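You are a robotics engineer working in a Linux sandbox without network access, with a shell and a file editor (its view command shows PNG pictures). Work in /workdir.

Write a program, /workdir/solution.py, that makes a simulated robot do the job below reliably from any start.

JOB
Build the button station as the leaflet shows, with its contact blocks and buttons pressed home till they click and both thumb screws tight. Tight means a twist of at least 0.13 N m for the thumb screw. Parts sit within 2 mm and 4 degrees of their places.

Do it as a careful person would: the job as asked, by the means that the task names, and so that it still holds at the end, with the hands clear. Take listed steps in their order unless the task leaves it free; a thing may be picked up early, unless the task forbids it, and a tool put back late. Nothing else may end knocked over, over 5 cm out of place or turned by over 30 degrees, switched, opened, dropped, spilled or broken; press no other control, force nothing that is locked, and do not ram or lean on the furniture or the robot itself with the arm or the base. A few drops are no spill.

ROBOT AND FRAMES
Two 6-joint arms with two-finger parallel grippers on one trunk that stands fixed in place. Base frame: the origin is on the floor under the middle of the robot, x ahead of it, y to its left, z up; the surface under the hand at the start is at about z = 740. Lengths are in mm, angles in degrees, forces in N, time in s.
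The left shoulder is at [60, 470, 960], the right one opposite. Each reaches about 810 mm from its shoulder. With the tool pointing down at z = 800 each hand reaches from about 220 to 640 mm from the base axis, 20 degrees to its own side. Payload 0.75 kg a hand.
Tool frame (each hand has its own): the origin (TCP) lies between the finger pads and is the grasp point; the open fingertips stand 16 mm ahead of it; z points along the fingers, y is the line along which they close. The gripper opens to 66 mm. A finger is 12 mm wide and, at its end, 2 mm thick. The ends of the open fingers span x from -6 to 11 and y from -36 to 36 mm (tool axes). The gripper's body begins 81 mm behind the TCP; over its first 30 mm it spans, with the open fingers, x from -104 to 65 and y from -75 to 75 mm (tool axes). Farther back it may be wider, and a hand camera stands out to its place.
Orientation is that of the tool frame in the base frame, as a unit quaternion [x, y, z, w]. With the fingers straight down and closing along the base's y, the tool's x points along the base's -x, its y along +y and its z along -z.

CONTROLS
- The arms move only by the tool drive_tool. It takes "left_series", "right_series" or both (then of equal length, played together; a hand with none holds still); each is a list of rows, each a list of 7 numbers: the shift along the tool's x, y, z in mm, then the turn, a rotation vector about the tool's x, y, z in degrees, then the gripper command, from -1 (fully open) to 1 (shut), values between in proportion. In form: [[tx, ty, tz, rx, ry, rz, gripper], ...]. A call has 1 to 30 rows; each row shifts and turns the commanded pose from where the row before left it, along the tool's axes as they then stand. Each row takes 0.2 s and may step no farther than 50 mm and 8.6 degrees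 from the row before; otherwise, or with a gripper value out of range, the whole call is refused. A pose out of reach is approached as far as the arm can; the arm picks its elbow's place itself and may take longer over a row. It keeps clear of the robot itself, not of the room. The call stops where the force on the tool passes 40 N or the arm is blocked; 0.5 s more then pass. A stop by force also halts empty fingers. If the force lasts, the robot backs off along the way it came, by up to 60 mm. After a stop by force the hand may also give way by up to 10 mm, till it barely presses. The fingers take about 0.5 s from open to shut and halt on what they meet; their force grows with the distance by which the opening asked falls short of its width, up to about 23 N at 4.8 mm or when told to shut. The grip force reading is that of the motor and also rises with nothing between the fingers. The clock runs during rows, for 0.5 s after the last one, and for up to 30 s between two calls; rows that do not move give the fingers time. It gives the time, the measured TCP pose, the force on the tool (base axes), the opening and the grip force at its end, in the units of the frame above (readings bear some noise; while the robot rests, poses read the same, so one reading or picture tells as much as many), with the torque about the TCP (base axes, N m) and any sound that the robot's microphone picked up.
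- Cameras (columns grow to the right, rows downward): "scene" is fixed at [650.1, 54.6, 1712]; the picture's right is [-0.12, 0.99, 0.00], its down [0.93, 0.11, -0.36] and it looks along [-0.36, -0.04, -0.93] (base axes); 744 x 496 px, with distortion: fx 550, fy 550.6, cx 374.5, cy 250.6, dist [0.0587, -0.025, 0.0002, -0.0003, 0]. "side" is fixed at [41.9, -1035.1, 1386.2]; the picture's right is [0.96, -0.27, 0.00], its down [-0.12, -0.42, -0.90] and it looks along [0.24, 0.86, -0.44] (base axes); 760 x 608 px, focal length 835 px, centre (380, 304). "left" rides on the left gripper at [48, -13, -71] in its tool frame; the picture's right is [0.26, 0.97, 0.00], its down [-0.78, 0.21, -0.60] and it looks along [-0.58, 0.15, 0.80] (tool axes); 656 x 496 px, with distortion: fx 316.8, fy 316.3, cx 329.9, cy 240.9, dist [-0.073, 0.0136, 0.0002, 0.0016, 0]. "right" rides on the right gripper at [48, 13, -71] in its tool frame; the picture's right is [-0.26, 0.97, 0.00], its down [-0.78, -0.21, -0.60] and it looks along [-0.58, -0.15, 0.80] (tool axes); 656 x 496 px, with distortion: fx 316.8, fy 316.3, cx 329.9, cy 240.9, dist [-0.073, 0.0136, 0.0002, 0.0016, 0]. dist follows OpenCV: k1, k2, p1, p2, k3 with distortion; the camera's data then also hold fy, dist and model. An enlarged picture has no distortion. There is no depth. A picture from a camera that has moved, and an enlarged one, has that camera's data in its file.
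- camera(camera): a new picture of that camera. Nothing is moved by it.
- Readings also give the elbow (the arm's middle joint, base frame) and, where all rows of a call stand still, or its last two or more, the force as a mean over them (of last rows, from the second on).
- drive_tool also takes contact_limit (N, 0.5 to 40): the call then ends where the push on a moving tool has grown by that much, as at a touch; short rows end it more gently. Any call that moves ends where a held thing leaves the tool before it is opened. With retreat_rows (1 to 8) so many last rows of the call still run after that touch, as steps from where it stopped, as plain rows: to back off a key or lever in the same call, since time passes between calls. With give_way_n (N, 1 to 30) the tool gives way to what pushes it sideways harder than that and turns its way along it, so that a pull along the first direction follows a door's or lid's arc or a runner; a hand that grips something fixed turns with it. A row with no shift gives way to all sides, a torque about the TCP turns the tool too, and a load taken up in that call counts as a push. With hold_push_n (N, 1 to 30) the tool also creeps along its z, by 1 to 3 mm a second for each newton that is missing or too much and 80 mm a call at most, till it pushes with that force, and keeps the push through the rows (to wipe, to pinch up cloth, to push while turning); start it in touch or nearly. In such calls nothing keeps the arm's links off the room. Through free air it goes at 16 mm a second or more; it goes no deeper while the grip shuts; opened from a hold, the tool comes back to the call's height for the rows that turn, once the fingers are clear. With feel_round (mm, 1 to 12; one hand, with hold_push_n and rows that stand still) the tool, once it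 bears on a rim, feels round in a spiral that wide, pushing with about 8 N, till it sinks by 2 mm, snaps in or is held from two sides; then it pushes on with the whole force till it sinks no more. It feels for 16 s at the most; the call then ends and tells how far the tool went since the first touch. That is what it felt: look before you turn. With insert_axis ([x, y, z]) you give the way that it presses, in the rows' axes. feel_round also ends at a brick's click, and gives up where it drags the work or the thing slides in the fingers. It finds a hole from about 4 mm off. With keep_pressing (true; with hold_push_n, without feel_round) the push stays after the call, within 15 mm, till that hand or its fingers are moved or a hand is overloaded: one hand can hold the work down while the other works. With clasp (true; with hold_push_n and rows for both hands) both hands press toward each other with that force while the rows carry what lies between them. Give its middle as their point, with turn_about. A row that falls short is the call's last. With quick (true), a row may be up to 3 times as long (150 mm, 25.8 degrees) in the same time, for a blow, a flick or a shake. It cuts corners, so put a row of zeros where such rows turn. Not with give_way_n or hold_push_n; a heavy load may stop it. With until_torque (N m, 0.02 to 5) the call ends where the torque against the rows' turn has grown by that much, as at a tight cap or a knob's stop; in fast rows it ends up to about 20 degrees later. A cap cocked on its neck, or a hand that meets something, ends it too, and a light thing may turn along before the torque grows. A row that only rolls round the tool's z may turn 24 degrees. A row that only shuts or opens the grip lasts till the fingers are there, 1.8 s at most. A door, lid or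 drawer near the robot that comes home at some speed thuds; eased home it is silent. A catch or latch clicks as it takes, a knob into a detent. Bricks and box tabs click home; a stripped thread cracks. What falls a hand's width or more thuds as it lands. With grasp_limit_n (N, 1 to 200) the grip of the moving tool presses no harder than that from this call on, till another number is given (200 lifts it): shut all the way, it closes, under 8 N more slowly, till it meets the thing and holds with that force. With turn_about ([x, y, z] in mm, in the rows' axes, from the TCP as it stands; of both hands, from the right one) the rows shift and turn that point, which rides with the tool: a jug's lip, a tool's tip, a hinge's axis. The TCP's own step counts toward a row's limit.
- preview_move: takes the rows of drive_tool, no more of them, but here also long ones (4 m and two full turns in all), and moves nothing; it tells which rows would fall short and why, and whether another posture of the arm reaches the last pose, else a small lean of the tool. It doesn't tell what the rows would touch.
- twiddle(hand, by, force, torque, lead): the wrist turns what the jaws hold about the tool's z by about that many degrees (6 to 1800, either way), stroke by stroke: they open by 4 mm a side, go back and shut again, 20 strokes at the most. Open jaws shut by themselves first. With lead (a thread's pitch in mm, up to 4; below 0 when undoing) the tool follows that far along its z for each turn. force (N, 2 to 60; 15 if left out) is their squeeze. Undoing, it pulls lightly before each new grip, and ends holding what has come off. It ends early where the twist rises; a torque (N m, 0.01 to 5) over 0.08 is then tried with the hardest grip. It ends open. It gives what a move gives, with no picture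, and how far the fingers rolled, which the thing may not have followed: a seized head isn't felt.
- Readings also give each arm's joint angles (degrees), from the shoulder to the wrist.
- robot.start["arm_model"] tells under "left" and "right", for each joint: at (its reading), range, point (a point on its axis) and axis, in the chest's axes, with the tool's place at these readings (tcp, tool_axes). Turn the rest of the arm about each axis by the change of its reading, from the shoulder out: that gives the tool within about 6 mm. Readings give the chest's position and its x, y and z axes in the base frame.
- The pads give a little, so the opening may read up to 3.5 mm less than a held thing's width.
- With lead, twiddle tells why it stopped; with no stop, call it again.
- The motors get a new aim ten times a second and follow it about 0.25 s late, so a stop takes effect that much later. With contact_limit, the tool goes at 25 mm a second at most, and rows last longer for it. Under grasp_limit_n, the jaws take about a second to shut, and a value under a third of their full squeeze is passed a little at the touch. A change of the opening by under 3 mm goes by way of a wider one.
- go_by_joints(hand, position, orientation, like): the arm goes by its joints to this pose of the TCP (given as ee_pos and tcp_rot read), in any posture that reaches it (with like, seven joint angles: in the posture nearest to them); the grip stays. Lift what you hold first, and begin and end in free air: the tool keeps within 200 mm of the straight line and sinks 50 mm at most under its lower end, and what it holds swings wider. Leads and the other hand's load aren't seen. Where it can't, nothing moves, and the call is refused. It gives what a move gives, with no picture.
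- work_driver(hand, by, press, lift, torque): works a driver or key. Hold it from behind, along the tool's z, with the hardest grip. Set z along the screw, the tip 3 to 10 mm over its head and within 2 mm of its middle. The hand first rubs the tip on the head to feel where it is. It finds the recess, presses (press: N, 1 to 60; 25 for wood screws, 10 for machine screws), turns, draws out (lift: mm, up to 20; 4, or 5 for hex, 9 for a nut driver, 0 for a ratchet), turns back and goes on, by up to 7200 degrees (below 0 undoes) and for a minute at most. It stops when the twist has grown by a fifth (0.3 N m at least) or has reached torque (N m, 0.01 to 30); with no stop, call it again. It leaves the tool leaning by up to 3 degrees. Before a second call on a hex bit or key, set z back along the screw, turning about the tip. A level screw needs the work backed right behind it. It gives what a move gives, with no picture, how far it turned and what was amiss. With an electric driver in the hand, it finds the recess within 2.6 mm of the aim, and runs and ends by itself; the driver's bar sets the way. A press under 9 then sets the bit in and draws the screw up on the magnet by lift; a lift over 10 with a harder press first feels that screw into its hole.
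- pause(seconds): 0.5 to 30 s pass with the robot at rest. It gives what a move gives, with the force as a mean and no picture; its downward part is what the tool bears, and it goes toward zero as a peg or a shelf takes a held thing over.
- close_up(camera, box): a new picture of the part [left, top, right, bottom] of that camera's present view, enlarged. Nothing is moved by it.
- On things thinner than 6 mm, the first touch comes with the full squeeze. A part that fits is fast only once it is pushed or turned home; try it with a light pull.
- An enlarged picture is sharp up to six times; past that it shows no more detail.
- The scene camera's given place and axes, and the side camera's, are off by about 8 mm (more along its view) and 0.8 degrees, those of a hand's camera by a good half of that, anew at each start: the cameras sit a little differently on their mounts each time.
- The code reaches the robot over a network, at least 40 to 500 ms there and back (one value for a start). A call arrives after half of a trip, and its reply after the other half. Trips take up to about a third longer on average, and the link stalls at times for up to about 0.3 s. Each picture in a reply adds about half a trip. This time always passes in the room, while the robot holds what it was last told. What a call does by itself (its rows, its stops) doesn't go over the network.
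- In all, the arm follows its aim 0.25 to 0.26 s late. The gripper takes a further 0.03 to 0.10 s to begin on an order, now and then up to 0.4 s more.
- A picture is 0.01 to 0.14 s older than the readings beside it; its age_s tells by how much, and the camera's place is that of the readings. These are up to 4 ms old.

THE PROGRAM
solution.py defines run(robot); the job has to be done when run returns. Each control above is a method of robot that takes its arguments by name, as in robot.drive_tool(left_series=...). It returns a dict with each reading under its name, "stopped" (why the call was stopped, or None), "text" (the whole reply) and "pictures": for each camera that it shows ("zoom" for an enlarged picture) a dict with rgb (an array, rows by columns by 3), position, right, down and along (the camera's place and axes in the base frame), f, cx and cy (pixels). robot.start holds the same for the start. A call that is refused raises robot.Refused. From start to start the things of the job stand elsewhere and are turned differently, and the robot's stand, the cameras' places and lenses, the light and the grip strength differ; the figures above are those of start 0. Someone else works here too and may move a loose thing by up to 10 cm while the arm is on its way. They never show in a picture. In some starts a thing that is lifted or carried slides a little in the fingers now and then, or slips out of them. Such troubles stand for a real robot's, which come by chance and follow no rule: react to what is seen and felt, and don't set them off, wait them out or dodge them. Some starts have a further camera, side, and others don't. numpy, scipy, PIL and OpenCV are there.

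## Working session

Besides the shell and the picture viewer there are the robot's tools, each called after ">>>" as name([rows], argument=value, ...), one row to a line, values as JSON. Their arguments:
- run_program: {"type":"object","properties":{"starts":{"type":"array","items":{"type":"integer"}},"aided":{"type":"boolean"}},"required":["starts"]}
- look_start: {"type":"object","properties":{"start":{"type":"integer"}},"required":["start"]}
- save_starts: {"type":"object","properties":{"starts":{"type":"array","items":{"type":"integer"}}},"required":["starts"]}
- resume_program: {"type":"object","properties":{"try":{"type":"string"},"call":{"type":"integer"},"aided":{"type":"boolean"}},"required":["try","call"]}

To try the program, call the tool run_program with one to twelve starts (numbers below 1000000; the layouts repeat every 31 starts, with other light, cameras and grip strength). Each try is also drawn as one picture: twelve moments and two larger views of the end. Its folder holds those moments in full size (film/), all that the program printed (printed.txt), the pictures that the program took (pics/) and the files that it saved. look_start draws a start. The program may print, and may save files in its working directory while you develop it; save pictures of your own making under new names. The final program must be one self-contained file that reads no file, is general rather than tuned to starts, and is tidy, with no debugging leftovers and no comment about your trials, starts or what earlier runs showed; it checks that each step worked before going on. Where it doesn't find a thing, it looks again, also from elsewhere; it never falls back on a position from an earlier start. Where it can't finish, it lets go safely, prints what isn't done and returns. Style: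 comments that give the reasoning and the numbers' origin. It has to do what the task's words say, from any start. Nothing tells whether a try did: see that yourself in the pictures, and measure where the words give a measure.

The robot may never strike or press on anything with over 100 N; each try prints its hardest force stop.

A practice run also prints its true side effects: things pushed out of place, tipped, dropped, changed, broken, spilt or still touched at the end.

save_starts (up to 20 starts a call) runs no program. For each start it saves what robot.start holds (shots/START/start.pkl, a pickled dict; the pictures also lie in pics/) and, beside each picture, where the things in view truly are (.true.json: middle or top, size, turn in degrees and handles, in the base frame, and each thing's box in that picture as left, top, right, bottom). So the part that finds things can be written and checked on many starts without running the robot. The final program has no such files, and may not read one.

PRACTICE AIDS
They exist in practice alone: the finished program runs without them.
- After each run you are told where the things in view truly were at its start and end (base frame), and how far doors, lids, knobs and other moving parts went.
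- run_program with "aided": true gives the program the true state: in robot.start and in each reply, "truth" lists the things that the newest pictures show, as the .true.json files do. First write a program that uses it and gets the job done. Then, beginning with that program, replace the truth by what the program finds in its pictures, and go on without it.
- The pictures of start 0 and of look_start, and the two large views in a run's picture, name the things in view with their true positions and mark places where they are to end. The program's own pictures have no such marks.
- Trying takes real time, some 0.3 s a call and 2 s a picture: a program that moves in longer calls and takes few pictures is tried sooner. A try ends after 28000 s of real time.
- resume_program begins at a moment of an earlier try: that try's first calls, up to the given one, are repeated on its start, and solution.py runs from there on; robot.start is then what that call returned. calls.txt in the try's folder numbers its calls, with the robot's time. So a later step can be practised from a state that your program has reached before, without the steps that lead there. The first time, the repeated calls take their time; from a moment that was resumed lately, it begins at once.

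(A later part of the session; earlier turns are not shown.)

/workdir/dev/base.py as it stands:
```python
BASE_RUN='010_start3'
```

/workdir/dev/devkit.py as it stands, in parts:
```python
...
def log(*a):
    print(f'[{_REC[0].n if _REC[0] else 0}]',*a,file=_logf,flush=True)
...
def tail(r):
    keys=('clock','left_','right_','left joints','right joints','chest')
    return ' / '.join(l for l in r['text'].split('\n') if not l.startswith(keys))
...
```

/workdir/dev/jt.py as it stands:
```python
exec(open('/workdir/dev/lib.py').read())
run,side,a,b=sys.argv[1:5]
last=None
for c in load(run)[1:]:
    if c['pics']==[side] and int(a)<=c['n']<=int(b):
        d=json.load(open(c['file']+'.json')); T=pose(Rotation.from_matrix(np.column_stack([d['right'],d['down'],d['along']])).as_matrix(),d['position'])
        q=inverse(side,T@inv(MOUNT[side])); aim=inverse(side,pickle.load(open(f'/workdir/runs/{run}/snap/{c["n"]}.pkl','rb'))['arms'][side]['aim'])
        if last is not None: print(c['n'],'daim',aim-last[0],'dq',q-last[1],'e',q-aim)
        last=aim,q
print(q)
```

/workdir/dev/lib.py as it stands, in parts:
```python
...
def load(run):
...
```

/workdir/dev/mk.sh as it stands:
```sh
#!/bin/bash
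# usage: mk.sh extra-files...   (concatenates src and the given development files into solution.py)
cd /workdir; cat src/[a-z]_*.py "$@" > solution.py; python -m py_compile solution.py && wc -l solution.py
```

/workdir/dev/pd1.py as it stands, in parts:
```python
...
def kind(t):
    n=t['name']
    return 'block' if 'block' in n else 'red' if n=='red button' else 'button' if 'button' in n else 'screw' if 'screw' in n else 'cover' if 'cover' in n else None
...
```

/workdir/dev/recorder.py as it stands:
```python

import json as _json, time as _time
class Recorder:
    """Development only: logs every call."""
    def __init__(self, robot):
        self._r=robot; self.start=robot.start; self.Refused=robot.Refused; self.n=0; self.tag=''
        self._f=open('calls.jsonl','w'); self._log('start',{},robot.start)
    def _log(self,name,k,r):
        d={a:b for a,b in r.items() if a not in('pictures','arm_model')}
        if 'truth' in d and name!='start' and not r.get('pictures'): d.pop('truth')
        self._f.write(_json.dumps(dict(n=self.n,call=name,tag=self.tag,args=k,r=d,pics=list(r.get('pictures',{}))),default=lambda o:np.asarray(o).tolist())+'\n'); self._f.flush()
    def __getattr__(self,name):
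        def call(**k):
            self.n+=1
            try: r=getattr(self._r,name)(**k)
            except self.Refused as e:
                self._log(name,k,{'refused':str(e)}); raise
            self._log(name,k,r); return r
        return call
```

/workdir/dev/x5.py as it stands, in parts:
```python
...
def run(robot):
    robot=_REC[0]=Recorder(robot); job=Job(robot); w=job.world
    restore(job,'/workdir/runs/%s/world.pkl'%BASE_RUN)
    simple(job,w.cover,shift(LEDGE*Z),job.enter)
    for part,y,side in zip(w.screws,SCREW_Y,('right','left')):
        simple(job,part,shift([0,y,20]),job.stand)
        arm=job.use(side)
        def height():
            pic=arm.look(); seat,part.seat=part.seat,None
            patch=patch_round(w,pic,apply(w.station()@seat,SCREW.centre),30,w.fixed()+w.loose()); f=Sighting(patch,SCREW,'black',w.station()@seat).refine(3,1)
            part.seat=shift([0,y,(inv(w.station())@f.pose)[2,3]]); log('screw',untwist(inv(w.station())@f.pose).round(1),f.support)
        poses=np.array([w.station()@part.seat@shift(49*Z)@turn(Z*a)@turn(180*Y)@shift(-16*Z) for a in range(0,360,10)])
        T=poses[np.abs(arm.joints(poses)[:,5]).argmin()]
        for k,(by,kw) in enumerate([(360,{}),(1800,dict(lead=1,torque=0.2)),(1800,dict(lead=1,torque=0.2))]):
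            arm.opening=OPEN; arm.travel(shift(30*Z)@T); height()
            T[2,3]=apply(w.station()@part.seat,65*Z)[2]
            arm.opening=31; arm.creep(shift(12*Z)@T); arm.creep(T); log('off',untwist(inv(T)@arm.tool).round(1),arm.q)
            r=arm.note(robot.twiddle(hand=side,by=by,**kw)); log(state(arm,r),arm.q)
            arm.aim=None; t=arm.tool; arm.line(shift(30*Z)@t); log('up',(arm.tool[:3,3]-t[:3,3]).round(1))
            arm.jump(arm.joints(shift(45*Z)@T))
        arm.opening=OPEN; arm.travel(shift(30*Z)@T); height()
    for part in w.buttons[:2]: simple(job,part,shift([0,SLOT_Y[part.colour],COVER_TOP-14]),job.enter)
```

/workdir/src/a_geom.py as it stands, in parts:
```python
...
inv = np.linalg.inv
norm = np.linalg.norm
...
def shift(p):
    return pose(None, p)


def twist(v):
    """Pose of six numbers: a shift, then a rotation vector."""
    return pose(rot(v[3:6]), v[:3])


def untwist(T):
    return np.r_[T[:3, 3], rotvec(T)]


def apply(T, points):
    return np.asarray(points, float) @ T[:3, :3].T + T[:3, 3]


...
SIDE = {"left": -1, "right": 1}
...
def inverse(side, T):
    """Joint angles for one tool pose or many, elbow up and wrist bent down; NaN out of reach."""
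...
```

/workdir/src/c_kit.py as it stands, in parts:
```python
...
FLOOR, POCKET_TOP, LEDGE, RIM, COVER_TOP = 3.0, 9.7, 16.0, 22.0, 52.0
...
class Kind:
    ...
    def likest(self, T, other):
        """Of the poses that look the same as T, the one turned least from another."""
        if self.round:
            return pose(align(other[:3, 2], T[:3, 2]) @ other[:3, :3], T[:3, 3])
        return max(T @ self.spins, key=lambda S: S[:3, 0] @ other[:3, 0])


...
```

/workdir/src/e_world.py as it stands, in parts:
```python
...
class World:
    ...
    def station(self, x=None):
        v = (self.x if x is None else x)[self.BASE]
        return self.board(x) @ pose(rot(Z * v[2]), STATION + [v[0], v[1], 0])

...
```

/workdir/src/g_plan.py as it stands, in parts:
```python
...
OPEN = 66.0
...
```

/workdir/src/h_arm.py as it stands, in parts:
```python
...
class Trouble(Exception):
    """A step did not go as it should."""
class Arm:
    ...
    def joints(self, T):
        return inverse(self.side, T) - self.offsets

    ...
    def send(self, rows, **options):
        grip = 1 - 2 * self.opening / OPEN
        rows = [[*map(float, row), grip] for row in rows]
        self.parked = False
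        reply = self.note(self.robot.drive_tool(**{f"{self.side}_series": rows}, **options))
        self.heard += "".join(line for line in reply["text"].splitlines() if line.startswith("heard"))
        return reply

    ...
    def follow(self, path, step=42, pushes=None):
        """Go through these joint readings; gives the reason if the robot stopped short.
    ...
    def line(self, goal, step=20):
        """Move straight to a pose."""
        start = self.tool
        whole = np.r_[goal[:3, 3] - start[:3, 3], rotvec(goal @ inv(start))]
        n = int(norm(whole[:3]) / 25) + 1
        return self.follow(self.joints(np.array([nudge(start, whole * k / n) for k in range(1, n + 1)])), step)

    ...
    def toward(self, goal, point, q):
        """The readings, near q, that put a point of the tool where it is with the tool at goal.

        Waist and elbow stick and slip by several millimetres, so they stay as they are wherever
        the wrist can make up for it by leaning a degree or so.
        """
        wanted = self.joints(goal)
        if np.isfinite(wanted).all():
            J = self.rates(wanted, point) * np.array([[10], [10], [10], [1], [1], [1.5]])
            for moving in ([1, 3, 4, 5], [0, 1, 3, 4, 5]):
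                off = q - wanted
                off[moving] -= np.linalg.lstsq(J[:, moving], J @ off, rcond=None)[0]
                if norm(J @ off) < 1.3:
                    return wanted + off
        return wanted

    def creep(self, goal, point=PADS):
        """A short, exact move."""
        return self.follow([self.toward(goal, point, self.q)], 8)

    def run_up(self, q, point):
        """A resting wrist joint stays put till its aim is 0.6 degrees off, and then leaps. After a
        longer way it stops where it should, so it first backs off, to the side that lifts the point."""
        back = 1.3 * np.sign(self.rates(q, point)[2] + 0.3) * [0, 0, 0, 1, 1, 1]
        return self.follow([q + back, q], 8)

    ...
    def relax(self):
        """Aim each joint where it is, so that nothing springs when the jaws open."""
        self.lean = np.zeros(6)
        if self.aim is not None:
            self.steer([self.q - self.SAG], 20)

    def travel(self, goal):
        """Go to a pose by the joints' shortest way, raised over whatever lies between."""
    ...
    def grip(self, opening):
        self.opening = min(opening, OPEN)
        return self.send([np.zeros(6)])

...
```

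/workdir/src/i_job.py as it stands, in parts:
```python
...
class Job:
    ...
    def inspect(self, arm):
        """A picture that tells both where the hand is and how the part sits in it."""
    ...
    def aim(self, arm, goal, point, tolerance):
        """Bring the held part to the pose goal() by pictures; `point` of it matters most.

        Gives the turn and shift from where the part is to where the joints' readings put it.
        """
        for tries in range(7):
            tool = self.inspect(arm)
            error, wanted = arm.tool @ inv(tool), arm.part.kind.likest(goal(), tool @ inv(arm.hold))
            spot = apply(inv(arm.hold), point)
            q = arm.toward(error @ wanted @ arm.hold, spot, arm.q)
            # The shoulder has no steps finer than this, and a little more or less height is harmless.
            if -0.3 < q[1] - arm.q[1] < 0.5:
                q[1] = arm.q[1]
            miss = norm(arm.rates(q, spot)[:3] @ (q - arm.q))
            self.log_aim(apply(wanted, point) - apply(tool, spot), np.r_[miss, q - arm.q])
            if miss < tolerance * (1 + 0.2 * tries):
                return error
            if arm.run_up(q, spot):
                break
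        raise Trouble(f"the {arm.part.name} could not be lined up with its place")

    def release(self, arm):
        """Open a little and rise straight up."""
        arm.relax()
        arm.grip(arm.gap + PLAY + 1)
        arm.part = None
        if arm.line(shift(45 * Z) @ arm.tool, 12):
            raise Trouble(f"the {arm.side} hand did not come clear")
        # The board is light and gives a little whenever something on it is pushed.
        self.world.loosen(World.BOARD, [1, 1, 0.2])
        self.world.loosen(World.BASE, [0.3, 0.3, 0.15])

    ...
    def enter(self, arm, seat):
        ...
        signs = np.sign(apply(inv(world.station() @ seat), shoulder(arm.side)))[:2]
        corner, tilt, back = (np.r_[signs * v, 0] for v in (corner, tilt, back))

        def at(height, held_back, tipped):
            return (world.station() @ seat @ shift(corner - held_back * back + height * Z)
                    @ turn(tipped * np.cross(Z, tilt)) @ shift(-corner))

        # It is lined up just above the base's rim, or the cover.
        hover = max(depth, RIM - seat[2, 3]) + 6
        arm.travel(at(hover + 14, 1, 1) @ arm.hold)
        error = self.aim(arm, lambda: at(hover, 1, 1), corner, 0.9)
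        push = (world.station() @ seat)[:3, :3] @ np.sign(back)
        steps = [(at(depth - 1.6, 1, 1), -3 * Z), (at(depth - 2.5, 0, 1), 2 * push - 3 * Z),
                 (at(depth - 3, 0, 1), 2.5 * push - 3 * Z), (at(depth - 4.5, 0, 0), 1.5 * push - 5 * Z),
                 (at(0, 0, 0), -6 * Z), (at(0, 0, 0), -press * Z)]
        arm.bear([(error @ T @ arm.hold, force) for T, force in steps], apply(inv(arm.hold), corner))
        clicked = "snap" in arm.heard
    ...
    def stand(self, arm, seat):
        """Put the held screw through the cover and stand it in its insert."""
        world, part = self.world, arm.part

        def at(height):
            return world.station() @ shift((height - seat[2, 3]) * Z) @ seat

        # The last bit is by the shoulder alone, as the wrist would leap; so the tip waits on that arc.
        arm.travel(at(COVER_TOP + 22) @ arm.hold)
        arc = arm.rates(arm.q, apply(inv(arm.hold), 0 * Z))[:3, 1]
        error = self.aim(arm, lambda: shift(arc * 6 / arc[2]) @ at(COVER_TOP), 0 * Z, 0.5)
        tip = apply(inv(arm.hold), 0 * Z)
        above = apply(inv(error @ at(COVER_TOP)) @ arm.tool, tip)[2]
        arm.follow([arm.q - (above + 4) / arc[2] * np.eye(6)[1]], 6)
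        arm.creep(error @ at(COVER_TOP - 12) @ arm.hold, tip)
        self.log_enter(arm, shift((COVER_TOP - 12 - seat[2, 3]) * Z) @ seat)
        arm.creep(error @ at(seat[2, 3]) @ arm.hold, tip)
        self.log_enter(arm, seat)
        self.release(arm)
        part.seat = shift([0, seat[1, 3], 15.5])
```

```bash
cd /workdir; R=$(ls -d runs/* | tail -1); echo $R; cut -c1-420 $R/log.txt | grep -v "learn.*True" | head -100
```

```text
runs/020_start3
[0] cover right True 5.6 tilt 25 25
[6] take off [ 1.4  0.5 -1.6  0.8  0.5  0.1]
[7] took True 57.5
[9] aim [ 4.5  3.2 -8.4] [10.   0.   1.   0.   1.  -2.1 -1.5] sup 0.84
[11] aim [-1.2  0.1 -5.7] [ 5.8  0.   0.7  0.   0.8 -0.2 -0.8] sup 0.85
[13] aim [0.4 0.3 1.8] [ 0.3  0.   0.   0.  -0.1  0.   0.1] sup 0.84
[15] entered cover [ 1.4  1.7  1.3  0.  -0.3 -0. ]  e [ 0.4 -0.3  0.9 -0.1  0.4  0.7] sup 0.86
[19] first thumb screw right True 8.6 tilt 25 65
[22] learn right  False sup 0.62 n 98 chi 15.8 moved [-0.  0.  0. -0. -0. -0.] board [458.9 -33.8  -0.2   0.5   0.    0.1] 0.2s
[26] take off [-0.3  0.2  1.  -0.3  0.   0.1]
[27] took True 18.5
[29] aim [ -0.7   3.8 -13.8] [14.4  0.6  2.4  0.  -1.9  0.2  4.2] sup 0.82
[31] aim [-0.4  1.1 -0.4] [ 1.4  0.   0.   0.   0.1 -0.3 -0. ] sup 0.83
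[33] aim [-0.4 -0.8  2.1] [ 2.3  0.  -0.3  0.   0.3  0.1 -0.8] sup 0.83
[35] aim [ 0.2 -1.  -0.5] [ 0.9  0.   0.   0.  -0.1  0.2 -0. ] sup 0.84
[37] aim [-0.4 -0.6 -2.3] [ 0.3  0.   0.   0.   0.1 -0.   0.1] sup 0.83
[40] entered first thumb screw [ 0.  -0.8  1.5  0.2 -0.1 -0.1]  e [-0.1 -0.   0.3  0.5 -0.2 -0.4] sup 0.87
[42] entered first thumb screw [-0.   1.9 -0.7  0.3  0.1 -0.1]  e [ 0.   0.1  0.4  0.6  0.1 -0.6] sup 0.81
[48] screw [   0.5 -100.5   14.2    0.1   -0.1    0.6] 0.8004959792941232
[50] off [ 0.2  0.6 -0.2 -0.2  0.2  0.1] [42.9 33.2 86.5  6.5 60.6 -4. ]
[51] tool [ 398.4 -136.3  829.1] F [-2.6, -2.9, -0.2] gap 49.6 gf 0.1 t 221.2 stop None :: fingers rolled: 360.0 / strokes: 4 [42.7 33.4 85.9  6.7 61.9 -5.5]
[52] up [ 2.9  2.3 32.5]
[55] screw [  -0.1 -101.    13.6    0.1   -0.1   -2.2] 0.8061777909093403
[57] off [-1.1 -2.9 -0.3  0.3  0.7  0.2] [42.7 33.8 85.6  5.9 61.4 -3.8]
[58] tool [ 397.5 -140.5  829.4] F [2.2, 2.2, -0.4] gap 65.9 gf 0.1 t 295.6 stop None :: fingers rolled: 700.0 / strokes: 5 [ 42.4  32.7  87.2   6.7  61.2 156.2]
[59] up [ 1.3  2.3 35.3]
[62] screw [   0.1 -100.8   12.     0.2   -0.1   -0.8] 0.7911864273244787
[64] off [-1.   1.5 -0.5 -0.3 -0.1  0.1] [42.9 33.4 86.6  6.7 60.1 -4.1]
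[65] tool [ 400.3 -137.4  826.6] F [3.6, 2.4, 0.0] gap 30.6 gf 0.1 t 364.2 stop None :: fingers rolled: 1060.0 / strokes: 7 [ 42.5  33.4  86.5   6.4  60.8 153.1]
[66] up [ 0.9  1.4 33.9]
[69] screw [   0.4 -100.8    9.6    0.1   -0.1   -0.6] 0.8175016898146049
[69] second thumb screw left False 16.3 tilt 25 25
[76] take off [ 0.5  1.1 -1.3 -0.   0.2  0.1]
[77] took True 18.1
[83] second thumb screw left True 3.9 tilt 45 45
[89] take off [ 0.9  1.2 -1.3 -1.1 -0.7 -0.6]
[90] took True 18.2
[92] aim [  1.   -2.4 -14.7] [15.   0.   1.9  0.  -1.5 -1.2  2.2] sup 0.77
[94] aim [-0.7  0.3 -1.7] [ 0.7  0.   0.   0.   0.2 -0.1 -0.3] sup 0.72
[96] aim [-0.3 -0.2 -0.6] [ 0.5  0.   0.   0.   0.1 -0.1 -0.2] sup 0.71
[99] entered second thumb screw [-0.1 -0.5 -0.6  0.4  0.4  0. ]  e [-0.1  0.5  0.4  0.4 -0.6  0.2] sup 0.84
[101] entered second thumb screw [-0.7  0.1  0.   0.6  0.4  0.3]  e [ 0.   0.6  0.5  0.2 -0.   0.6] sup 0.82
[107] screw [  0.3 100.6  13.1  -0.2  -0.1   1.1] 0.7716973687796574
[109] off [ 1.   0.  -0.8 -0.1  0.3  0. ] [50.7 43.3 68.6 -3.4 70.2  0.7]
[110] tool [399.5  68.5 830.2] F [0.3, 0.1, 0.5] gap 50.8 gf 0.1 t 475.4 stop None :: fingers rolled: 360.0 / strokes: 4 [50.6 43.7 67.3 -3.3 72.1 -7.3]
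[111] up [-0.2 -1.2 31.7]
[114] screw [  0.1 101.   12.6  -0.2  -0.1  -0.4] 0.7651434825895972
[116] off [-0.5  0.5 -2.1  0.5  0.8 -0.3] [50.4 44.  67.2 -2.7 71.5  0.4]
[117] tool [403.7  66.3 821.4] F [-2.4, 4.1, 0.4] gap 65.7 gf 0.0 t 558.8 stop None :: fingers rolled: 391.0 / strokes: 6 [  50.4   45.8   65.2   -3.3   72.7 -147.9]
[118] up [ 0.5 -0.6 28.1]
[121] screw [  0.4 101.1  11.8  -0.1  -0.1  -1.7] 0.759242288824886
[123] off [ 0.9 -0.2 -0.7 -0.1  1.5  0.2] [50.7 44.4 66.9 -3.4 72.1  0.5]
[124] tool [400.9  65.1 831.7] F [0.1, -0.8, 0.7] gap 49.7 gf 0.1 t 630.0 stop None :: fingers rolled: 444.0 / strokes: 8 [  50.8   45.4   63.9   -3.6   75.2 -147.5]
[125] up [ 0.2 -0.7 31.7]
[128] screw [  0.6 100.5  10.7  -0.1  -0.1   1.3] 0.7702830123046122
[128] red button right True 0.0 tilt 0 0
[135] take off [-0.   1.6  1.5 -1.4  0.7 -0.1]
[136] took True 34.3
[138] aim [ -1.2   0.4 -16. ] [16.1  0.   1.8  0.   0.3 -1.  -0.2] sup 0.58
[140] aim [1.1 0.2 1.9] [ 2.2  0.1 -1.3  1.9 -0.3 -2.2  0.1] sup 0.48
[142] aim [0.7 1.2 2.9] [ 3.2  0.  -0.3  0.   0.1 -0.1  0. ] sup 0.50
[144] aim [0.4 0.3 1.8] [ 0.1  0.   0.   0.  -0.   0.   0.1] sup 0.51
[146] entered red button [ 0.3  0.9 -0.4  0.4 -0.  -0.3] heard: snap e [-0.1 -0.7 -0.8 -0.2 -0.1  0. ] sup 0.46
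[150] blue button right True 0.1 tilt 7 0
[156] take off [-0.9 -0.3  0.7 -0.4  0.7  0. ]
[157] took True 27.3
[159] aim [ -0.4  -1.4 -10.9] [12.  -0.2  0.   2.4  0.2 -2.9  0. ] sup 0.68
[161] aim [-1.7  4.1  4.5] [ 6.4  0.  -0.5  0.   1.  -0.2 -0.4] sup 0.66
[163] aim [0.4 2.1 3.4] [ 4.   0.  -0.4  0.   0.2 -0.2 -0.1] sup 0.65
[165] aim [-0.6 -0.5 -0.1] [ 0.7  0.   0.   0.   0.1  0.2 -0. ] sup 0.68
[167] entered blue button [-0.7  0.9 -0.1 -0.   0.8  0.7] heard: snap e [ 0.3 -0.7 -1.1  0.2  0.4  0.2] sup 0.61
```

```bash
cd /workdir; python - <<'EOF'
exec(open('/workdir/dev/lib.py').read())
L=load('020_start3')
for i,c in enumerate(L):
    if c['call']=='twiddle':
        r=c['r']; s=c['args']['hand']
        print(c['n'],c['args'],round(r['clock']-L[i-1]['read']['clock']),{k:v for k,v in r.items() if not k.startswith(('left_','right_','chest','text','clock'))},r[s+'_torque'])
print(L[65]['r']['text'])
EOF
```

```text
51 {'hand': 'right', 'by': 360} 34 {'stopped': None, 'fingers rolled': 360.0, 'strokes': 4} [0.08, -0.13, -0.06]
58 {'hand': 'right', 'by': 1800, 'lead': 1, 'torque': 0.2} 67 {'stopped': None, 'fingers rolled': 700.0, 'strokes': 5} [-0.06, 0.04, 0.04]
65 {'hand': 'right', 'by': 1800, 'lead': 1, 'torque': 0.2} 60 {'stopped': None, 'fingers rolled': 1060.0, 'strokes': 7} [-0.09, 0.08, 0.02]
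110 {'hand': 'left', 'by': 360} 33 {'stopped': None, 'fingers rolled': 360.0, 'strokes': 4} [-0.04, -0.01, 0.02]
117 {'hand': 'left', 'by': 1800, 'lead': 1, 'torque': 0.2} 76 {'stopped': None, 'fingers rolled': 391.0, 'strokes': 6} [0.01, -0.06, -0.03]
124 {'hand': 'left', 'by': 1800, 'lead': 1, 'torque': 0.2} 62 {'stopped': None, 'fingers rolled': 444.0, 'strokes': 8} [0.11, 0.04, 0.0]
clock: 364.2
left_ee_pos: [245.6, 564.8, 1083.4]
left_tcp_rot: [-0.185, 0.982, 0.03, -0.01]
left_force: [-0.2, -0.3, -1.5]
left_mean force: [0.18, -0.02, 0.22]
left_torque: [-0.02, -0.01, 0.0]
left_finger_gap: 65.8
left_grip_force: 0.0
left_joint angles: [-23.5, -28.2, 0.0, 112.4, -3.7, 96.2, -2.6]
left_elbow: [-18.8, 435.4, 1251.6]
right_ee_pos: [395.5, -136.4, 829.2]
right_tcp_rot: [0.836, 0.546, -0.013, -0.047]
right_force: [3.6, 2.4, 0.0]
right_mean force: [2.3, 2.16, -0.3]
right_torque: [-0.09, 0.08, 0.02]
right_finger_gap: 30.6
right_grip_force: 0.1
right_joint angles: [42.5, 33.4, 0.0, 86.5, 6.4, 60.8, 153.1]
right_elbow: [220.9, -327.1, 1178.8]
chest position: [0.0, 0.1, 960.1]
chest axes: [[1.0, 0.0, 0.0], [0.0, 1.0, 0.0], [0.0, 0.0, 1.0]]
fingers rolled: 1060.0
strokes: 7
```

```bash
cd /workdir; python - <<'EOF'
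s=open('dev/x5.py').read()
a=s.index('        for k,(by,kw)'); b=s.index('    for part in w.buttons')
s=s[:a]+'''        T=poses[np.abs(arm.joints(poses)[:,5]).argmin()]
        arm.opening=OPEN; arm.travel(shift(30*Z)@T); height()
        T[2,3]=apply(w.station()@part.seat,65*Z)[2]
        arm.opening=31; arm.creep(shift(12*Z)@T); arm.creep(T); log('off',untwist(inv(T)@arm.tool).round(1),arm.q)
        def roll(by,per=24,drop=0,**kw):
            n=int(np.ceil(abs(by)/per)); row=np.array([0,0,drop/n,0,0,by/n]); r=arm.send([row]*n,**kw)
            for _ in range(n): arm.aim=arm.aim@twist(row)
            log('roll',by,'e',(arm.q-inverse(side,arm.aim)).round(1),'q5',arm.q[5],'T',r[side+'_torque'],'F',r[side+'_force'],'gap',arm.gap,r['clock'],r['stopped'],tail(r)); return r
        s=SIDE[side]; roll(-160-s*arm.q[5]); tight=0
        for k in range(9):
            arm.grip(0); z=part.seat[2,3]-k*0.71
            for j in range(1 if z>11.3 else 8):
                roll(320 if z>11.3 else 40,drop=0.7 if z>11.3 else 0.09)
                if abs((arm.q-inverse(side,arm.aim))[5])>1.0: tight+=1
            if side=='right' and tight: break
            if tight>9: break
            arm.grip(31); roll(-320)
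        arm.relax(); arm.grip(31); arm.line(shift(30*Z)@arm.tool)
        arm.opening=OPEN; arm.travel(shift(30*Z)@T); height()
'''
open('dev/x5.py','w').write(s)
EOF
dev/mk.sh dev/recorder.py dev/devkit.py dev/base.py dev/x5.py
```

```text
1852 solution.py
```

>>> resume_program(try="010_start3", call=30)

```text
start 3: the program crashed; ended at 177 s after 44 calls; force stops 0; side effects: bs screw is still touched; picture: runs/021_start3/film.png
truly, at the start (base frame, mm): station cover middle [530.0, -30.0, 767.0], turned -90.0 degrees; white contact block middle [303.0, 302.0, 755.0], turned -59.0 degrees; green contact block middle [293.0, -107.0, 755.0], turned -81.0 degrees; blue contact block middle [610.0, 67.0, 760.0], turned -100.0 degrees; red contact block middle [523.0, 182.0, 764.0], turned 106.0 degrees; white button middle [592.0, -283.0, 763.0], turned -2.0 degrees; green button middle [398.0, -257.0, 763.0], turned 138.0 degrees; blue button middle [471.0, -224.0, 763.0], turned -56.0 degrees; red button middle [395.0, -183.0, 767.0], turned 33.0 degrees; thumb screw middle [418.0, 130.0, 759.0], turned -38.0 degrees; thumb screw middle [339.0, -235.0, 759.0], turned 51.0 degrees; station base middle [395.0, -21.0, 760.0], turned -90.0 degrees; station kit board middle [455.0, -30.0, 767.0], turned -90.0 degrees; button station leaflet middle [765.0, -5.0, 873.0], turned -82.0 degrees
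truly, at the end (base frame, mm): station cover middle [396.0, -29.0, 783.0], turned -90.0 degrees; white contact block middle [303.0, 302.0, 755.0], turned -59.0 degrees; green contact block middle [293.0, -107.0, 755.0], turned -81.0 degrees; blue contact block middle [610.0, 67.0, 760.0], turned -100.0 degrees; red contact block middle [523.0, 182.0, 764.0], turned 106.0 degrees; white button middle [592.0, -283.0, 763.0], turned -2.0 degrees; green button middle [398.0, -257.0, 763.0], turned 138.0 degrees; blue button middle [471.0, -224.0, 763.0], turned -56.0 degrees; red button middle [395.0, -183.0, 767.0], turned 33.0 degrees; thumb screw middle [418.0, 130.0, 759.0], turned -38.0 degrees; thumb screw middle [397.0, -127.0, 841.0], turned 60.0 degrees; station base middle [396.0, -20.0, 760.0], turned -90.0 degrees; station kit board middle [455.0, -30.0, 767.0], turned -90.0 degrees; button station leaflet middle [765.0, -5.0, 873.0], turned -82.0 degrees
Traceback (most recent call last):
  File "solution.py", line 1826, in run
    simple(job,part,shift([0,y,20]),job.stand)
    ~~~~~~^^^^^^^^^^^^^^^^^^^^^^^^^^^^^^^^^^^^
  File "solution.py", line 1817, in simple
    final(arm,part.kind.likest(seat,inv(w.station())@m.goal)); break
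    ~~~~~^^^^^^^^^^^^^^^^^^^^^^^^^^^^^^^^^^^^^^^^^^^^^^^^^^^^
  File "solution.py", line 1730, in stand
    error = self.aim(arm, lambda: shift(arc * 6 / arc[2]) @ at(COVER_TOP), 0 * Z, 0.5)
  File "solution.py", line 1667, in aim
    raise Trouble(f"the {arm.part.name} could not be lined up with its place")
<run_path>.Trouble: the first thumb screw could not be lined up with its place
```

```bash
cd /workdir; R=$(ls -d runs/* | tail -1); echo $R; cut -c1-220 $R/log.txt | grep -v "learn.*True" | grep -v "roll -320" | grep -E "roll|screw|off" | sed 's/  */ /g; s/None//' | head -90
```

```text
runs/021_start3
[6] take off [-0.6 -0. -0.5 1.1 -0.1 0.2]
[21] first thumb screw right True 8.6 tilt 25 65
[28] take off [ 0.4 0. 0.3 -0.3 0. 0.4]
```

```bash
cd /workdir; grep aim runs/021_start3/log.txt | tail -7; python dev/jt.py 021_start3 right 30 44;  python dev/jt.py 020_start3 right 137 165
```

```text
[31] aim [ -1.4   1.5 -16. ] [16.2  0.7  2.8  0.  -1.8  0.4  2.9] sup 0.85
[33] aim [-0.7  0.2  0.8] [ 1.5  0.   0.   0.   0.3 -0.2 -0.9] sup 0.82
[35] aim [0.3 1.9 3.3] [ 3.9  0.  -0.5  0.  -0.  -0.2 -0.2] sup 0.82
[37] aim [-0.6 -0.4 -1.4] [ 0.9  0.   0.   0.   0.2 -0.1 -0.4] sup 0.83
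[39] aim [ 0.3 -1.3 -1. ] [ 1.3  0.   0.   0.  -0.2  0.3 -0.2] sup 0.82
[41] aim [ 0.4 -0.9 -2.5] [ 1.3  0.   0.   0.  -0.3  0.2  0.3] sup 0.85
[43] aim [-1.  -2.2 -3.9] [ 1.2  0.   0.   0.   0.2  0.1 -0.4] sup 0.84
33 daim [ 0.65  2.78 -0.   -1.49  0.41  2.61] dq [ 0.52  2.8  -0.04 -1.77  0.15  2.83] e [-0.05  0.05  0.78  0.14 -0.11 -0.18]
35 daim [-0.    0.   -0.    0.25 -0.21 -0.86] dq [-0.01  0.31 -0.14  0.38  0.1  -0.79] e [-0.06  0.37  0.64  0.26  0.21 -0.11]
37 daim [ 0.   -1.74  0.   -0.02 -0.22 -0.18] dq [-0.01 -0.52 -0.09 -0.22 -0.07 -0.01] e [-0.08  1.59  0.55  0.06  0.35  0.06]
39 daim [ 0.   -0.    0.    0.17 -0.13 -0.39] dq [ 0.01 -0.14  0.07  0.14 -0.35 -0.21] e [-0.07  1.45  0.62  0.04  0.13  0.24]
41 daim [ 0.    0.   -0.   -0.16  0.26 -0.21] dq [ 0.06 -0.07 -0.08 -0.01  0.24 -0.48] e [-0.01  1.37  0.54  0.19  0.11 -0.02]
43 daim [-0.    0.    0.   -0.27  0.16  0.33] dq [-0.04 -0.08  0.02 -0.45 -0.04  0.43] e [-0.05  1.29  0.56  0.01 -0.09  0.08]
[ 67.39  34.   104.35 -71.33  68.57 -44.85]
140 daim [ 0.    1.82 -0.    0.03 -0.95 -0.23] dq [ 0.05  1.97  0.1   0.46 -1.08 -0.22] e [ 0.12  0.61 -0.05 -0.03  0.34  0.13]
142 daim [ 0.09 -2.51  1.91 -0.28 -2.24  0.13] dq [-0.04 -0.77  1.6  -0.12 -1.79  0.07] e [-0.02  2.35 -0.36  0.13  0.79  0.06]
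144 daim [-0.   -0.33 -0.    0.09 -0.1   0.04] dq [-0.01 -0.21  0.11  0.1  -0.23  0.22] e [-0.03  2.48 -0.25  0.13  0.66  0.25]
146 daim [ 2.8   4.03  2.95 -5.97 -3.98  5.38] dq [ 2.71  0.8   2.39 -6.32 -4.71  5.17] e [-0.13 -0.75 -0.81 -0.22 -0.07  0.04]
150 daim [-0.13 -6.2  -4.35 -0.23  6.43  0.06] dq [ 0.01 -3.47 -2.87 -0.1   6.61  0.26] e [ 0.01  1.99  0.67 -0.09  0.11  0.23]
152 daim [ -21.38   -1.26   10.91    7.85   -7.89 -100.3 ] dq [ -21.46   -1.13    9.91    7.55   -7.54 -100.26] e [-0.07  2.12 -0.33 -0.39  0.46  0.28]
159 daim [ 26.83  11.53 -23.03 -14.52  12.57  92.26] dq [ 27.15   9.9  -22.94 -14.13  12.59  92.05] e [ 0.25  0.48 -0.24  0.    0.47  0.07]
161 daim [-0.41 -0.    2.36  0.2  -2.86 -0.25] dq [-0.58  0.3   2.5   0.28 -2.82 -0.29] e [ 0.08  0.78 -0.09  0.09  0.51  0.04]
163 daim [ 0.   -1.75  0.    0.99 -0.23 -0.38] dq [-0.04 -0.31  0.28  0.79 -0.34 -0.2 ] e [ 0.04  2.23  0.19 -0.11  0.41  0.21]
165 daim [ 0.   -0.37  0.    0.23 -0.24 -0.12] dq [-0.01 -0.36 -0.03  0.2  -0.39  0.23] e [ 0.03  2.24  0.16 -0.14  0.26  0.57]
[50.91 42.84 65.47  1.24 70.59 -4.04]
```

```bash
cd /workdir; python - <<'EOF'
s=open('src/h_arm.py').read()
s=s.replace("if norm(J @ off) < 1.3:","if norm(J @ off) < 1.7:")
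open('src/h_arm.py','w').write(s)
s=open('src/i_job.py').read()
a=s.index('        for tries in range(7):'); b=s.index('    def release(')
s=s[:a]+'''        for tries in range(10):
            tool = self.inspect(arm)
            error, wanted = arm.tool @ inv(tool), arm.part.kind.likest(goal(), tool @ inv(arm.hold))
            spot = apply(inv(arm.hold), point)
            change = arm.toward(error @ wanted @ arm.hold, spot, arm.q) - arm.q
            rates = arm.rates(arm.q, spot)[:3]
            # The shoulder has no steps finer than this, and a little more or less height is harmless.
            change[1] *= not -6 < rates[2, 1] * change[1] < 4.5
            miss = norm(rates @ change)
            self.log_aim(apply(wanted, point) - apply(tool, spot), np.r_[miss, change])
            if miss < tolerance + 0.12 * tries:
                return error
            # The wrist stops within about 0.7 mm by chance, so half of a small miss is not to be chased.
            if arm.run_up(arm.q + change * (0.6 if miss < 2 else 1), spot):
                break
        raise Trouble(f"the {arm.part.name} could not be lined up with its place")

'''+s[b:]
s=s.replace("hover = max(depth, RIM - seat[2, 3]) + 6","hover = max(depth, RIM - seat[2, 3]) + 7")
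s=s.replace("arc * 6 / arc[2]","arc * 8 / arc[2]")
s=s.replace('''        arm.follow([arm.q - (above + 4) / arc[2] * np.eye(6)[1]], 6)
        arm.creep(error @ at(COVER_TOP - 12) @ arm.hold, tip)
        self.log_enter(arm, shift((COVER_TOP - 12 - seat[2, 3]) * Z) @ seat)
''','''        q = arm.q - (above + 3) / arc[2] * np.eye(6)[1]
        arm.follow([q, arm.toward(error @ at(COVER_TOP - 8) @ arm.hold, tip, q)], 5)
        self.log_enter(arm, shift((COVER_TOP - 8 - seat[2, 3]) * Z) @ seat)
''')
open('src/i_job.py','w').write(s)
EOF
dev/mk.sh dev/recorder.py dev/devkit.py dev/base.py dev/x5.py
```

```text
1853 solution.py
```

>>> resume_program(try="010_start3", call=30)

```text
start 3: the program ran to its end; ended at 478 s after 227 calls; force stops 0; side effects: none; picture: runs/022_start3/film.png
truly, at the start (base frame, mm): station cover middle [530.0, -30.0, 767.0], turned -90.0 degrees; white contact block middle [303.0, 302.0, 755.0], turned -59.0 degrees; green contact block middle [293.0, -107.0, 755.0], turned -81.0 degrees; blue contact block middle [610.0, 67.0, 760.0], turned -100.0 degrees; red contact block middle [523.0, 182.0, 764.0], turned 106.0 degrees; white button middle [592.0, -283.0, 763.0], turned -2.0 degrees; green button middle [398.0, -257.0, 763.0], turned 138.0 degrees; blue button middle [471.0, -224.0, 763.0], turned -56.0 degrees; red button middle [395.0, -183.0, 767.0], turned 33.0 degrees; thumb screw middle [418.0, 130.0, 759.0], turned -38.0 degrees; thumb screw middle [339.0, -235.0, 759.0], turned 51.0 degrees; station base middle [395.0, -21.0, 760.0], turned -90.0 degrees; station kit board middle [455.0, -30.0, 767.0], turned -90.0 degrees; button station leaflet middle [765.0, -5.0, 873.0], turned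 -82.0 degrees
truly, at the end (base frame, mm): station cover middle [396.0, -32.0, 786.0], turned -91.0 degrees; white contact block middle [303.0, 302.0, 755.0], turned -59.0 degrees; green contact block middle [293.0, -107.0, 755.0], turned -81.0 degrees; blue contact block middle [610.0, 66.0, 760.0], turned -98.0 degrees; red contact block middle [522.0, 180.0, 764.0], turned 106.0 degrees; white button middle [591.0, -284.0, 763.0], turned -2.0 degrees; green button middle [397.0, -258.0, 763.0], turned 138.0 degrees; blue button middle [470.0, -226.0, 763.0], turned -56.0 degrees; red button middle [394.0, -184.0, 767.0], turned 33.0 degrees; thumb screw middle [399.0, 70.0, 791.0], turned 44.0 degrees; thumb screw middle [396.0, -132.0, 791.0], turned 12.0 degrees; station base middle [394.0, -22.0, 764.0], turned -91.0 degrees; station kit board middle [454.0, -31.0, 767.0], turned -90.0 degrees; button station leaflet middle [765.0, -5.0, 873.0], turned -82.0 degrees
```

```bash
cd /workdir; R=$(ls -d runs/* | tail -1); echo $R; cut -c1-220 $R/log.txt | grep -v "learn.*True" | grep -v "roll -320" | grep -E "roll|screw|off" | sed 's/  */ /g; s/None//' | head -90
```

```text
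runs/022_start3
[6] take off [-0.2 0.2 0.4 1.1 0.2 0.3]
[19] first thumb screw right True 8.6 tilt 25 65
[26] take off [ 0.2 0.6 0.9 -0.6 0.1 0.3]
[39] entered first thumb screw [-1.8 -2.1 6.2 1. -0.2 0.9] e [-0.1 -0.2 0.3 0.1 0.3 -1.4] sup 0.78
[41] entered first thumb screw [ -6.5 -0.2 19.4 -3.2 -11.2 -2. ] e [-1.6 -0.8 -0.1 -0.8 1. -0.4] sup 0.60
[47] screw [ 0.4 -101. 14.1 0.2 -0.1 -2.6] 0.7925708057377264
[49] off [ 1.9 0.7 1.2 -0.1 0.6 -0. ] [43. 33.4 86.5 6.4 60.9 -3.9]
[50] roll -156.1 e [0.1 0.5 0.2 0.1 0.4 0.3] q5 -159.7 T [-0.02, -0.03, -0.03] F [-0.8, 0.1, 0.4] gap 31.1 190.6  
[52] roll 320 e [-0.4 0.4 0.1 -0.1 0.5 -0.4] q5 159.6 T [0.16, 0.04, -0.02] F [-1.3, -1.5, -0.2] gap 18.3 195.2  
[56] roll 320 e [-0.3 0.4 -0. -0.2 0.7 -0.5] q5 159.5 T [-0.03, 0.1, 0.01] F [1.4, 0.2, -0.1] gap 18.1 204.8  
[60] roll 320 e [-0.3 0.5 -0.1 -0.2 0.8 -0.5] q5 159.5 T [-0.02, 0.14, 0.03] F [0.3, 0.1, -0.7] gap 18.5 214.1  
[64] roll 320 e [-0.3 0.4 0.1 -0.1 0.5 -0.3] q5 159.7 T [-0.04, 0.24, 0.04] F [2.7, 0.0, 1.6] gap 18.3 223.5  
[68] roll 40 e [0.3 0.4 0.1 0. 0.6 0.1] q5 -119.9 T [0.05, -0.05, 0.01] F [-0.2, 0.8, 1.1] gap 18.4 230.6  
[69] roll 40 e [ 0.3 0.4 0. 0.2 0.1 -0.9] q5 -80.9 T [0.06, -0.08, 0.05] F [3.3, 4.3, -0.5] gap 18.4 231.7  
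[70] roll 40 e [ 0.3 0.4 -0.1 0.1 -0. -0.8] q5 -40.8 T [0.11, -0.26, 0.0] F [4.6, 5.6, 0.0] gap 18.4 232.8  
[71] roll 40 e [ 0.2 0.4 -0.2 -0.3 0.1 -0.1] q5 -0.1 T [0.1, -0.2, 0.01] F [3.2, 3.4, 0.2] gap 18.5 233.9  
[72] roll 40 e [-0.2 0.4 -0.2 -0.1 0.4 -0.4] q5 39.6 T [0.19, -0.08, 0.01] F [2.4, 1.3, 0.6] gap 18.4 235.0  
[73] roll 40 e [-0.5 0.4 -0.1 -0.1 0.6 -0.5] q5 79.5 T [0.24, -0.26, 0.03] F [0.8, -1.0, -0.1] gap 18.4 236.2  
[74] roll 40 e [-0.4 0.4 -0.1 -0.3 0.8 -0.1] q5 119.9 T [0.1, -0.01, 0.0] F [0.1, -0.1, 1.0] gap 18.4 237.6  
[75] roll 40 e [-0.3 0.4 0. -0.3 0.8 -0.4] q5 159.6 T [0.08, -0.06, 0.03] F [0.1, -0.6, -0.2] gap 18.4 238.7  
[79] roll 40 e [ 0.1 0.5 0.1 0.1 0.7 -0.8] q5 -120.8 T [0.14, 0.0, 0.0] F [-1.0, 1.0, 0.0] gap 18.4 245.5  
[80] roll 40 e [ 0.3 0.4 0.1 -0.1 0.2 -0.4] q5 -80.4 T [0.12, -0.07, 0.04] F [3.0, 3.7, -0.3] gap 18.4 246.6  
[81] roll 40 e [ 0.3 0.4 -0. -0.2 -0. -0.4] q5 -40.4 T [0.22, -0.32, 0.01] F [2.1, 3.6, -0.2] gap 18.4 247.8  
[82] roll 40 e [ 0. 0.4 -0.1 -0.1 0.2 -0.5] q5 -0.5 T [0.17, -0.25, -0.01] F [3.7, 3.9, -0.4] gap 18.4 248.9  
[83] roll 40 e [-0.2 0.4 -0.2 -0.1 0.5 -0.5] q5 39.5 T [0.25, -0.09, -0.04] F [2.1, 0.1, -0.2] gap 18.4 250.0  
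[84] roll 40 e [-0.3 0.4 -0.2 -0.3 0.8 -0.3] q5 79.7 T [0.16, 0.04, 0.02] F [3.5, 1.7, 1.1] gap 18.4 251.1  
[85] roll 40 e [-0.5 0.4 -0.1 0. 1. -0.6] q5 119.4 T [-0.01, 0.07, 0.04] F [2.4, 0.3, -0.2] gap 18.4 252.3  
[86] roll 40 e [-0.4 0.4 -0. 0. 0.9 -0.7] q5 159.3 T [0.02, 0.16, 0.08] F [2.2, 1.2, 0.2] gap 18.4 253.4  
[90] roll 40 e [ 0.1 0.4 -0. 0. 0.8 -0.4] q5 -120.4 T [0.26, 0.02, 0.0] F [-0.5, 0.4, 0.7] gap 18.5 260.4  
[91] roll 40 e [ 0.2 0.4 -0. 0.1 0.4 -0.7] q5 -80.7 T [0.25, -0.26, 0.03] F [1.6, 2.1, -0.6] gap 18.5 261.7  
[92] roll 40 e [ 0.2 0.4 -0. -0.1 0.2 -0.7] q5 -40.7 T [0.13, -0.3, 0.02] F [2.8, 3.6, 0.2] gap 18.5 262.9  
[93] roll 40 e [ 0. 0.4 -0.1 -0.2 0.2 -0.6] q5 -0.6 T [-0.09, -0.22, 0.03] F [4.2, 3.4, 0.5] gap 18.3 264.0  
[94] roll 40 e [-0.2 0.3 -0.1 -0.1 0.6 -0.6] q5 39.4 T [0.28, -0.14, 0.02] F [1.8, 1.3, 1.1] gap 18.0 265.1  
[95] roll 40 e [-0.3 0.3 -0.1 -0.2 0.7 -1.1] q5 78.9 T [0.15, -0.09, 0.07] F [1.3, -0.2, -0.8] gap 18.0 266.2  
[96] roll 40 e [-0.2 0.3 -0.1 -0.3 0.8 -1.6] q5 118.4 T [-0.02, 0.07, 0.19] F [2.9, 2.8, 0.8] gap 18.7 267.3  
[97] roll 40 e [-0.1 0.3 -0.1 -0.3 0.8 -0.8] q5 159.2 T [-0.02, 0.07, 0.11] F [1.5, 2.0, -0.7] gap 18.6 268.6  
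[102] screw [ -0.8 -102.8 10.3 0.3 -0.2 0.4] 0.78064912952957
[102] second thumb screw left False 16.3 tilt 25 25
[109] take off [-0.6 -0.7 1.5 0.5 0. 0. ]
[116] second thumb screw left True 3.9 tilt 45 45
[122] take off [-0.3 -0.5 -0.2 -0.1 -0.2 0.2]
[135] entered second thumb screw [-0.6 0. 0.7 0.3 0.3 -0.3] e [-0.1 0.5 0.4 0.5 -0.1 -0.2] sup 0.76
[137] entered second thumb screw [ 0.9 -0.6 1.5 0.3 0.3 -0.1] e [-0.2 0.4 0.4 0.3 -0.3 -0.2] sup 0.87
[143] screw [ 0.8 100.4 13.4 -0.1 -0.1 1.3] 0.7921123035564605
[145] off [-1. 0.3 -2.4 -0.3 1.3 -0. ] [51.1 44.1 66.7 -3.6 72.3 1.3]
[146] roll -158.7 e [ 0.1 0.6 0.9 0. -0.2 -0.5] q5 159.5 T [-0.1, 0.02, 0.03] F [-3.2, 4.8, -0.1] gap 30.9 355.4  
[148] roll 320 e [-0.1 0.6 0.7 0. -0.1 0.4] q5 -159.6 T [0.09, -0.02, -0.02] F [-1.5, 2.4, 1.5] gap 18.6 360.0  
[152] roll 320 e [ 0. 0.7 0.5 -0.1 -0.1 0.3] q5 -159.7 T [-0.1, -0.18, 0.01] F [-1.1, 3.1, 0.5] gap 18.7 369.4  
[156] roll 320 e [-0.1 0.7 0.5 -0.1 -0. 0.5] q5 -159.5 T [-0.12, -0.2, -0.01] F [-2.8, 3.1, -1.1] gap 18.2 378.6  
[160] roll 40 e [0.1 0.7 0.5 0. 0.1 0.3] q5 120.3 T [0.1, -0.02, 0.03] F [-0.4, 0.0, 1.6] gap 18.6 385.7  
[161] roll 40 e [0. 0.7 0.4 0. 0.2 0.3] q5 80.3 T [-0.09, -0.17, 0.01] F [-2.4, 2.8, 5.4] gap 18.6 386.8  
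[162] roll 40 e [-0.1 0.7 0.4 0. 0.3 0.4] q5 40.4 T [0.1, 0.04, 0.0] F [0.0, 0.4, -0.8] gap 18.6 387.9  
[163] roll 40 e [-0.2 0.7 0.4 0. 0.3 0.3] q5 0.3 T [-0.08, -0.15, -0.02] F [-3.2, 5.3, 0.3] gap 18.6 389.1  
[164] roll 40 e [-0.2 0.7 0.3 0. 0.4 0.4] q5 -39.6 T [-0.07, -0.07, 0.03] F [-2.4, 4.9, -0.2] gap 18.5 390.2  
[165] roll 40 e [-0.2 0.7 0.3 -0.1 0.1 0.6] q5 -79.4 T [-0.08, 0.01, 0.04] F [1.1, -0.4, 0.5] gap 18.5 391.3  
[166] roll 40 e [-0.2 0.7 0.5 -0.1 -0.1 0.5] q5 -119.5 T [-0.08, 0.02, 0.07] F [2.2, -2.0, -0.7] gap 18.5 392.4  
[167] roll 40 e [-0.1 0.7 0.5 0. 0.1 0.2] q5 -159.8 T [-0.01, -0.22, -0.02] F [-2.0, 2.0, 0.0] gap 18.5 393.5  
[171] roll 40 e [0.1 0.8 0.5 0. 0.1 0.6] q5 120.6 T [-0.08, -0.15, 0.02] F [0.2, -0.3, 5.6] gap 18.6 400.4  
[172] roll 40 e [0. 0.6 0.5 0. 0.3 0.5] q5 80.5 T [-0.16, -0.19, -0.02] F [-2.8, 2.4, 5.1] gap 18.6 401.5  
[173] roll 40 e [-0.1 0.6 0.5 0.1 0.4 0.4] q5 40.4 T [-0.16, -0.06, 0.02] F [-1.6, 1.9, 3.5] gap 18.6 402.6  
[174] roll 40 e [-0.2 0.6 0.5 0. 0.4 0.6] q5 0.6 T [0.07, 0.06, -0.01] F [0.5, 0.0, -0.1] gap 18.6 403.7  
[175] roll 40 e [-0.2 0.6 0.5 -0.1 0.3 0.6] q5 -39.4 T [-0.13, -0.11, 0.03] F [-1.3, 3.4, -0.4] gap 18.3 404.9  
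[176] roll 40 e [-0.2 0.6 0.5 -0.2 0.1 0.6] q5 -79.4 T [0.03, -0.01, 0.03] F [1.3, -1.4, -0.1] gap 18.2 406.0  
[177] roll 40 e [-0.2 0.6 0.5 -0.1 0.2 0.4] q5 -119.6 T [-0.05, -0.11, -0.04] F [0.2, 0.7, 0.0] gap 18.2 407.1  
[178] roll 40 e [0. 0.6 0.5 0. 0.1 0.4] q5 -159.6 T [0.15, -0.03, 0.03] F [-1.4, 1.4, 0.5] gap 18.3 408.2  
[182] roll 40 e [0. 0.7 0.5 0. 0.3 0.7] q5 120.7 T [-0.05, -0.13, 0.04] F [-1.8, 2.0, 0.3] gap 18.4 415.1  
[183] roll 40 e [-0.1 0.7 0.4 0. 0.3 0.5] q5 80.5 T [-0.07, -0.19, -0.02] F [0.0, 0.8, 1.4] gap 18.4 416.2  
[184] roll 40 e [-0.1 0.7 0.5 0. 0.3 0.4] q5 40.4 T [0.01, -0.03, 0.01] F [1.1, -1.7, 0.4] gap 18.4 417.3  
[185] roll 40 e [-0.1 0.7 0.5 0. 0.4 0.4] q5 0.4 T [0.07, 0.04, 0.02] F [-0.3, 1.5, 0.5] gap 18.3 418.4  
[186] roll 40 e [-0.2 0.7 0.5 -0.1 0.3 0.5] q5 -39.5 T [0.06, 0.0, -0.01] F [-0.3, -0.4, 2.0] gap 18.3 419.5  
[187] roll 40 e [-0.2 0.7 0.4 -0.1 0.3 0.4] q5 -79.6 T [-0.09, -0.18, 0.05] F [-1.9, 3.3, -0.4] gap 18.3 420.8  
[188] roll 40 e [-0.2 0.7 0.4 -0.1 0.3 0.3] q5 -119.7 T [-0.04, -0.06, 0.03] F [0.1, 0.0, 0.7] gap 18.3 422.0  
[189] roll 40 e [-0.1 0.7 0.3 0. 0.4 0.8] q5 -159.2 T [-0.05, -0.01, 0.07] F [-2.2, 2.7, -0.2] gap 18.3 423.1  
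[193] roll 40 e [0. 0.6 0.3 0. 0.5 0.6] q5 120.6 T [-0.11, -0.19, 0.04] F [-3.5, 5.0, -0.5] gap 18.7 429.9  
[194] roll 40 e [0. 0.6 0.3 0. 0.5 0.7] q5 80.7 T [-0.19, -0.13, 0.05] F [-1.0, 0.8, 3.2] gap 18.7 431.1  
[195] roll 40 e [-0.1 0.6 0.3 0. 0.6 0.3] q5 40.3 T [-0.05, -0.15, 0.03] F [-3.0, 3.7, 2.1] gap 18.7 432.2  
[196] roll 40 e [-0.2 0.6 0.3 -0.1 0.6 0.3] q5 0.3 T [-0.04, -0.13, 0.01] F [-2.0, 2.6, 0.6] gap 18.7 433.3  
[197] roll 40 e [-0.2 0.6 0.3 -0.1 0.5 0.6] q5 -39.4 T [0.08, -0.02, 0.1] F [0.5, 1.9, 2.1] gap 18.7 434.4  
[198] roll 40 e [-0.2 0.6 0.3 -0.1 0.5 0.6] q5 -79.4 T [-0.05, -0.11, 0.07] F [-0.3, 0.6, 0.0] gap 18.7 435.6  
[199] roll 40 e [-0.2 0.6 0.4 0. 0.4 1.4] q5 -118.6 T [0.02, -0.04, 0.1] F [1.0, -0.1, -0.1] gap 18.5 436.8  
[200] roll 40 e [-0.2 0.6 0.3 0.1 0.4 1.2] q5 -158.8 T [-0.04, -0.03, 0.13] F [-2.1, 2.8, 0.2] gap 18.5 437.9  
[204] roll 40 e [0.1 0.6 0.2 0.3 0.3 0.8] q5 120.8 T [-0.03, -0.09, 0.07] F [-0.1, -0.1, 0.1] gap 18.6 445.4  
[205] roll 40 e [0.8 0.6 0.2 0.4 1. 1.3] q5 81.3 T [-0.06, -0.03, 0.13] F [-3.6, 1.3, 7.3] gap 12.2 446.6  
[206] roll 40 e [0.7 0.4 0.3 0.3 1.3 5.5] q5 45.5 T [-0.04, -0.01, -0.01] F [-0.8, 0.3, -0.3] gap 0.0 448.0 stopped in row 2 (left hand): the held thing left the tool; the commanded pose is now the measured one stopped i
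[207] roll 40 e [0.8 0.4 0.3 0.4 1.3 5.9] q5 5.9 T [-0.08, -0.12, -0.03] F [-2.2, 1.5, 0.3] gap 0.0 449.1  
[208] roll 40 e [0.8 0.4 0.3 0.6 1.4 5.9] q5 -34.1 T [-0.01, -0.03, -0.02] F [-1.2, 0.6, 0.7] gap 0.0 450.2  
[209] roll 40 e [0.8 0.3 0.3 0.5 2.1 6.9] q5 -73.1 T [0.0, 0.03, 0.15] F [-4.4, 2.9, 9.2] gap 0.0 451.4  
[210] roll 40 e [-0.1 -0.1 0.5 0.3 2.5 6.8] q5 -113.2 T [-0.14, -0.03, 0.19] F [-6.6, 10.2, 11.8] gap 0.0 452.5  
[211] roll 40 e [ 0.3 -0.2 0.5 0.2 1.7 5.8] q5 -154.2 T [0.21, 0.13, 0.04] F [-5.0, 5.1, 2.4] gap 0.0 453.6  
[215] roll 40 e [ 0.8 -0.2 0.1 0.5 1. 6.6] q5 126.6 T [0.09, 0.11, 0.02] F [1.6, -1.5, 0.2] gap 0.0 460.9 stopped in row 2 (left hand): the held thing left the tool; the commanded pose is now the measured one stoppe
```

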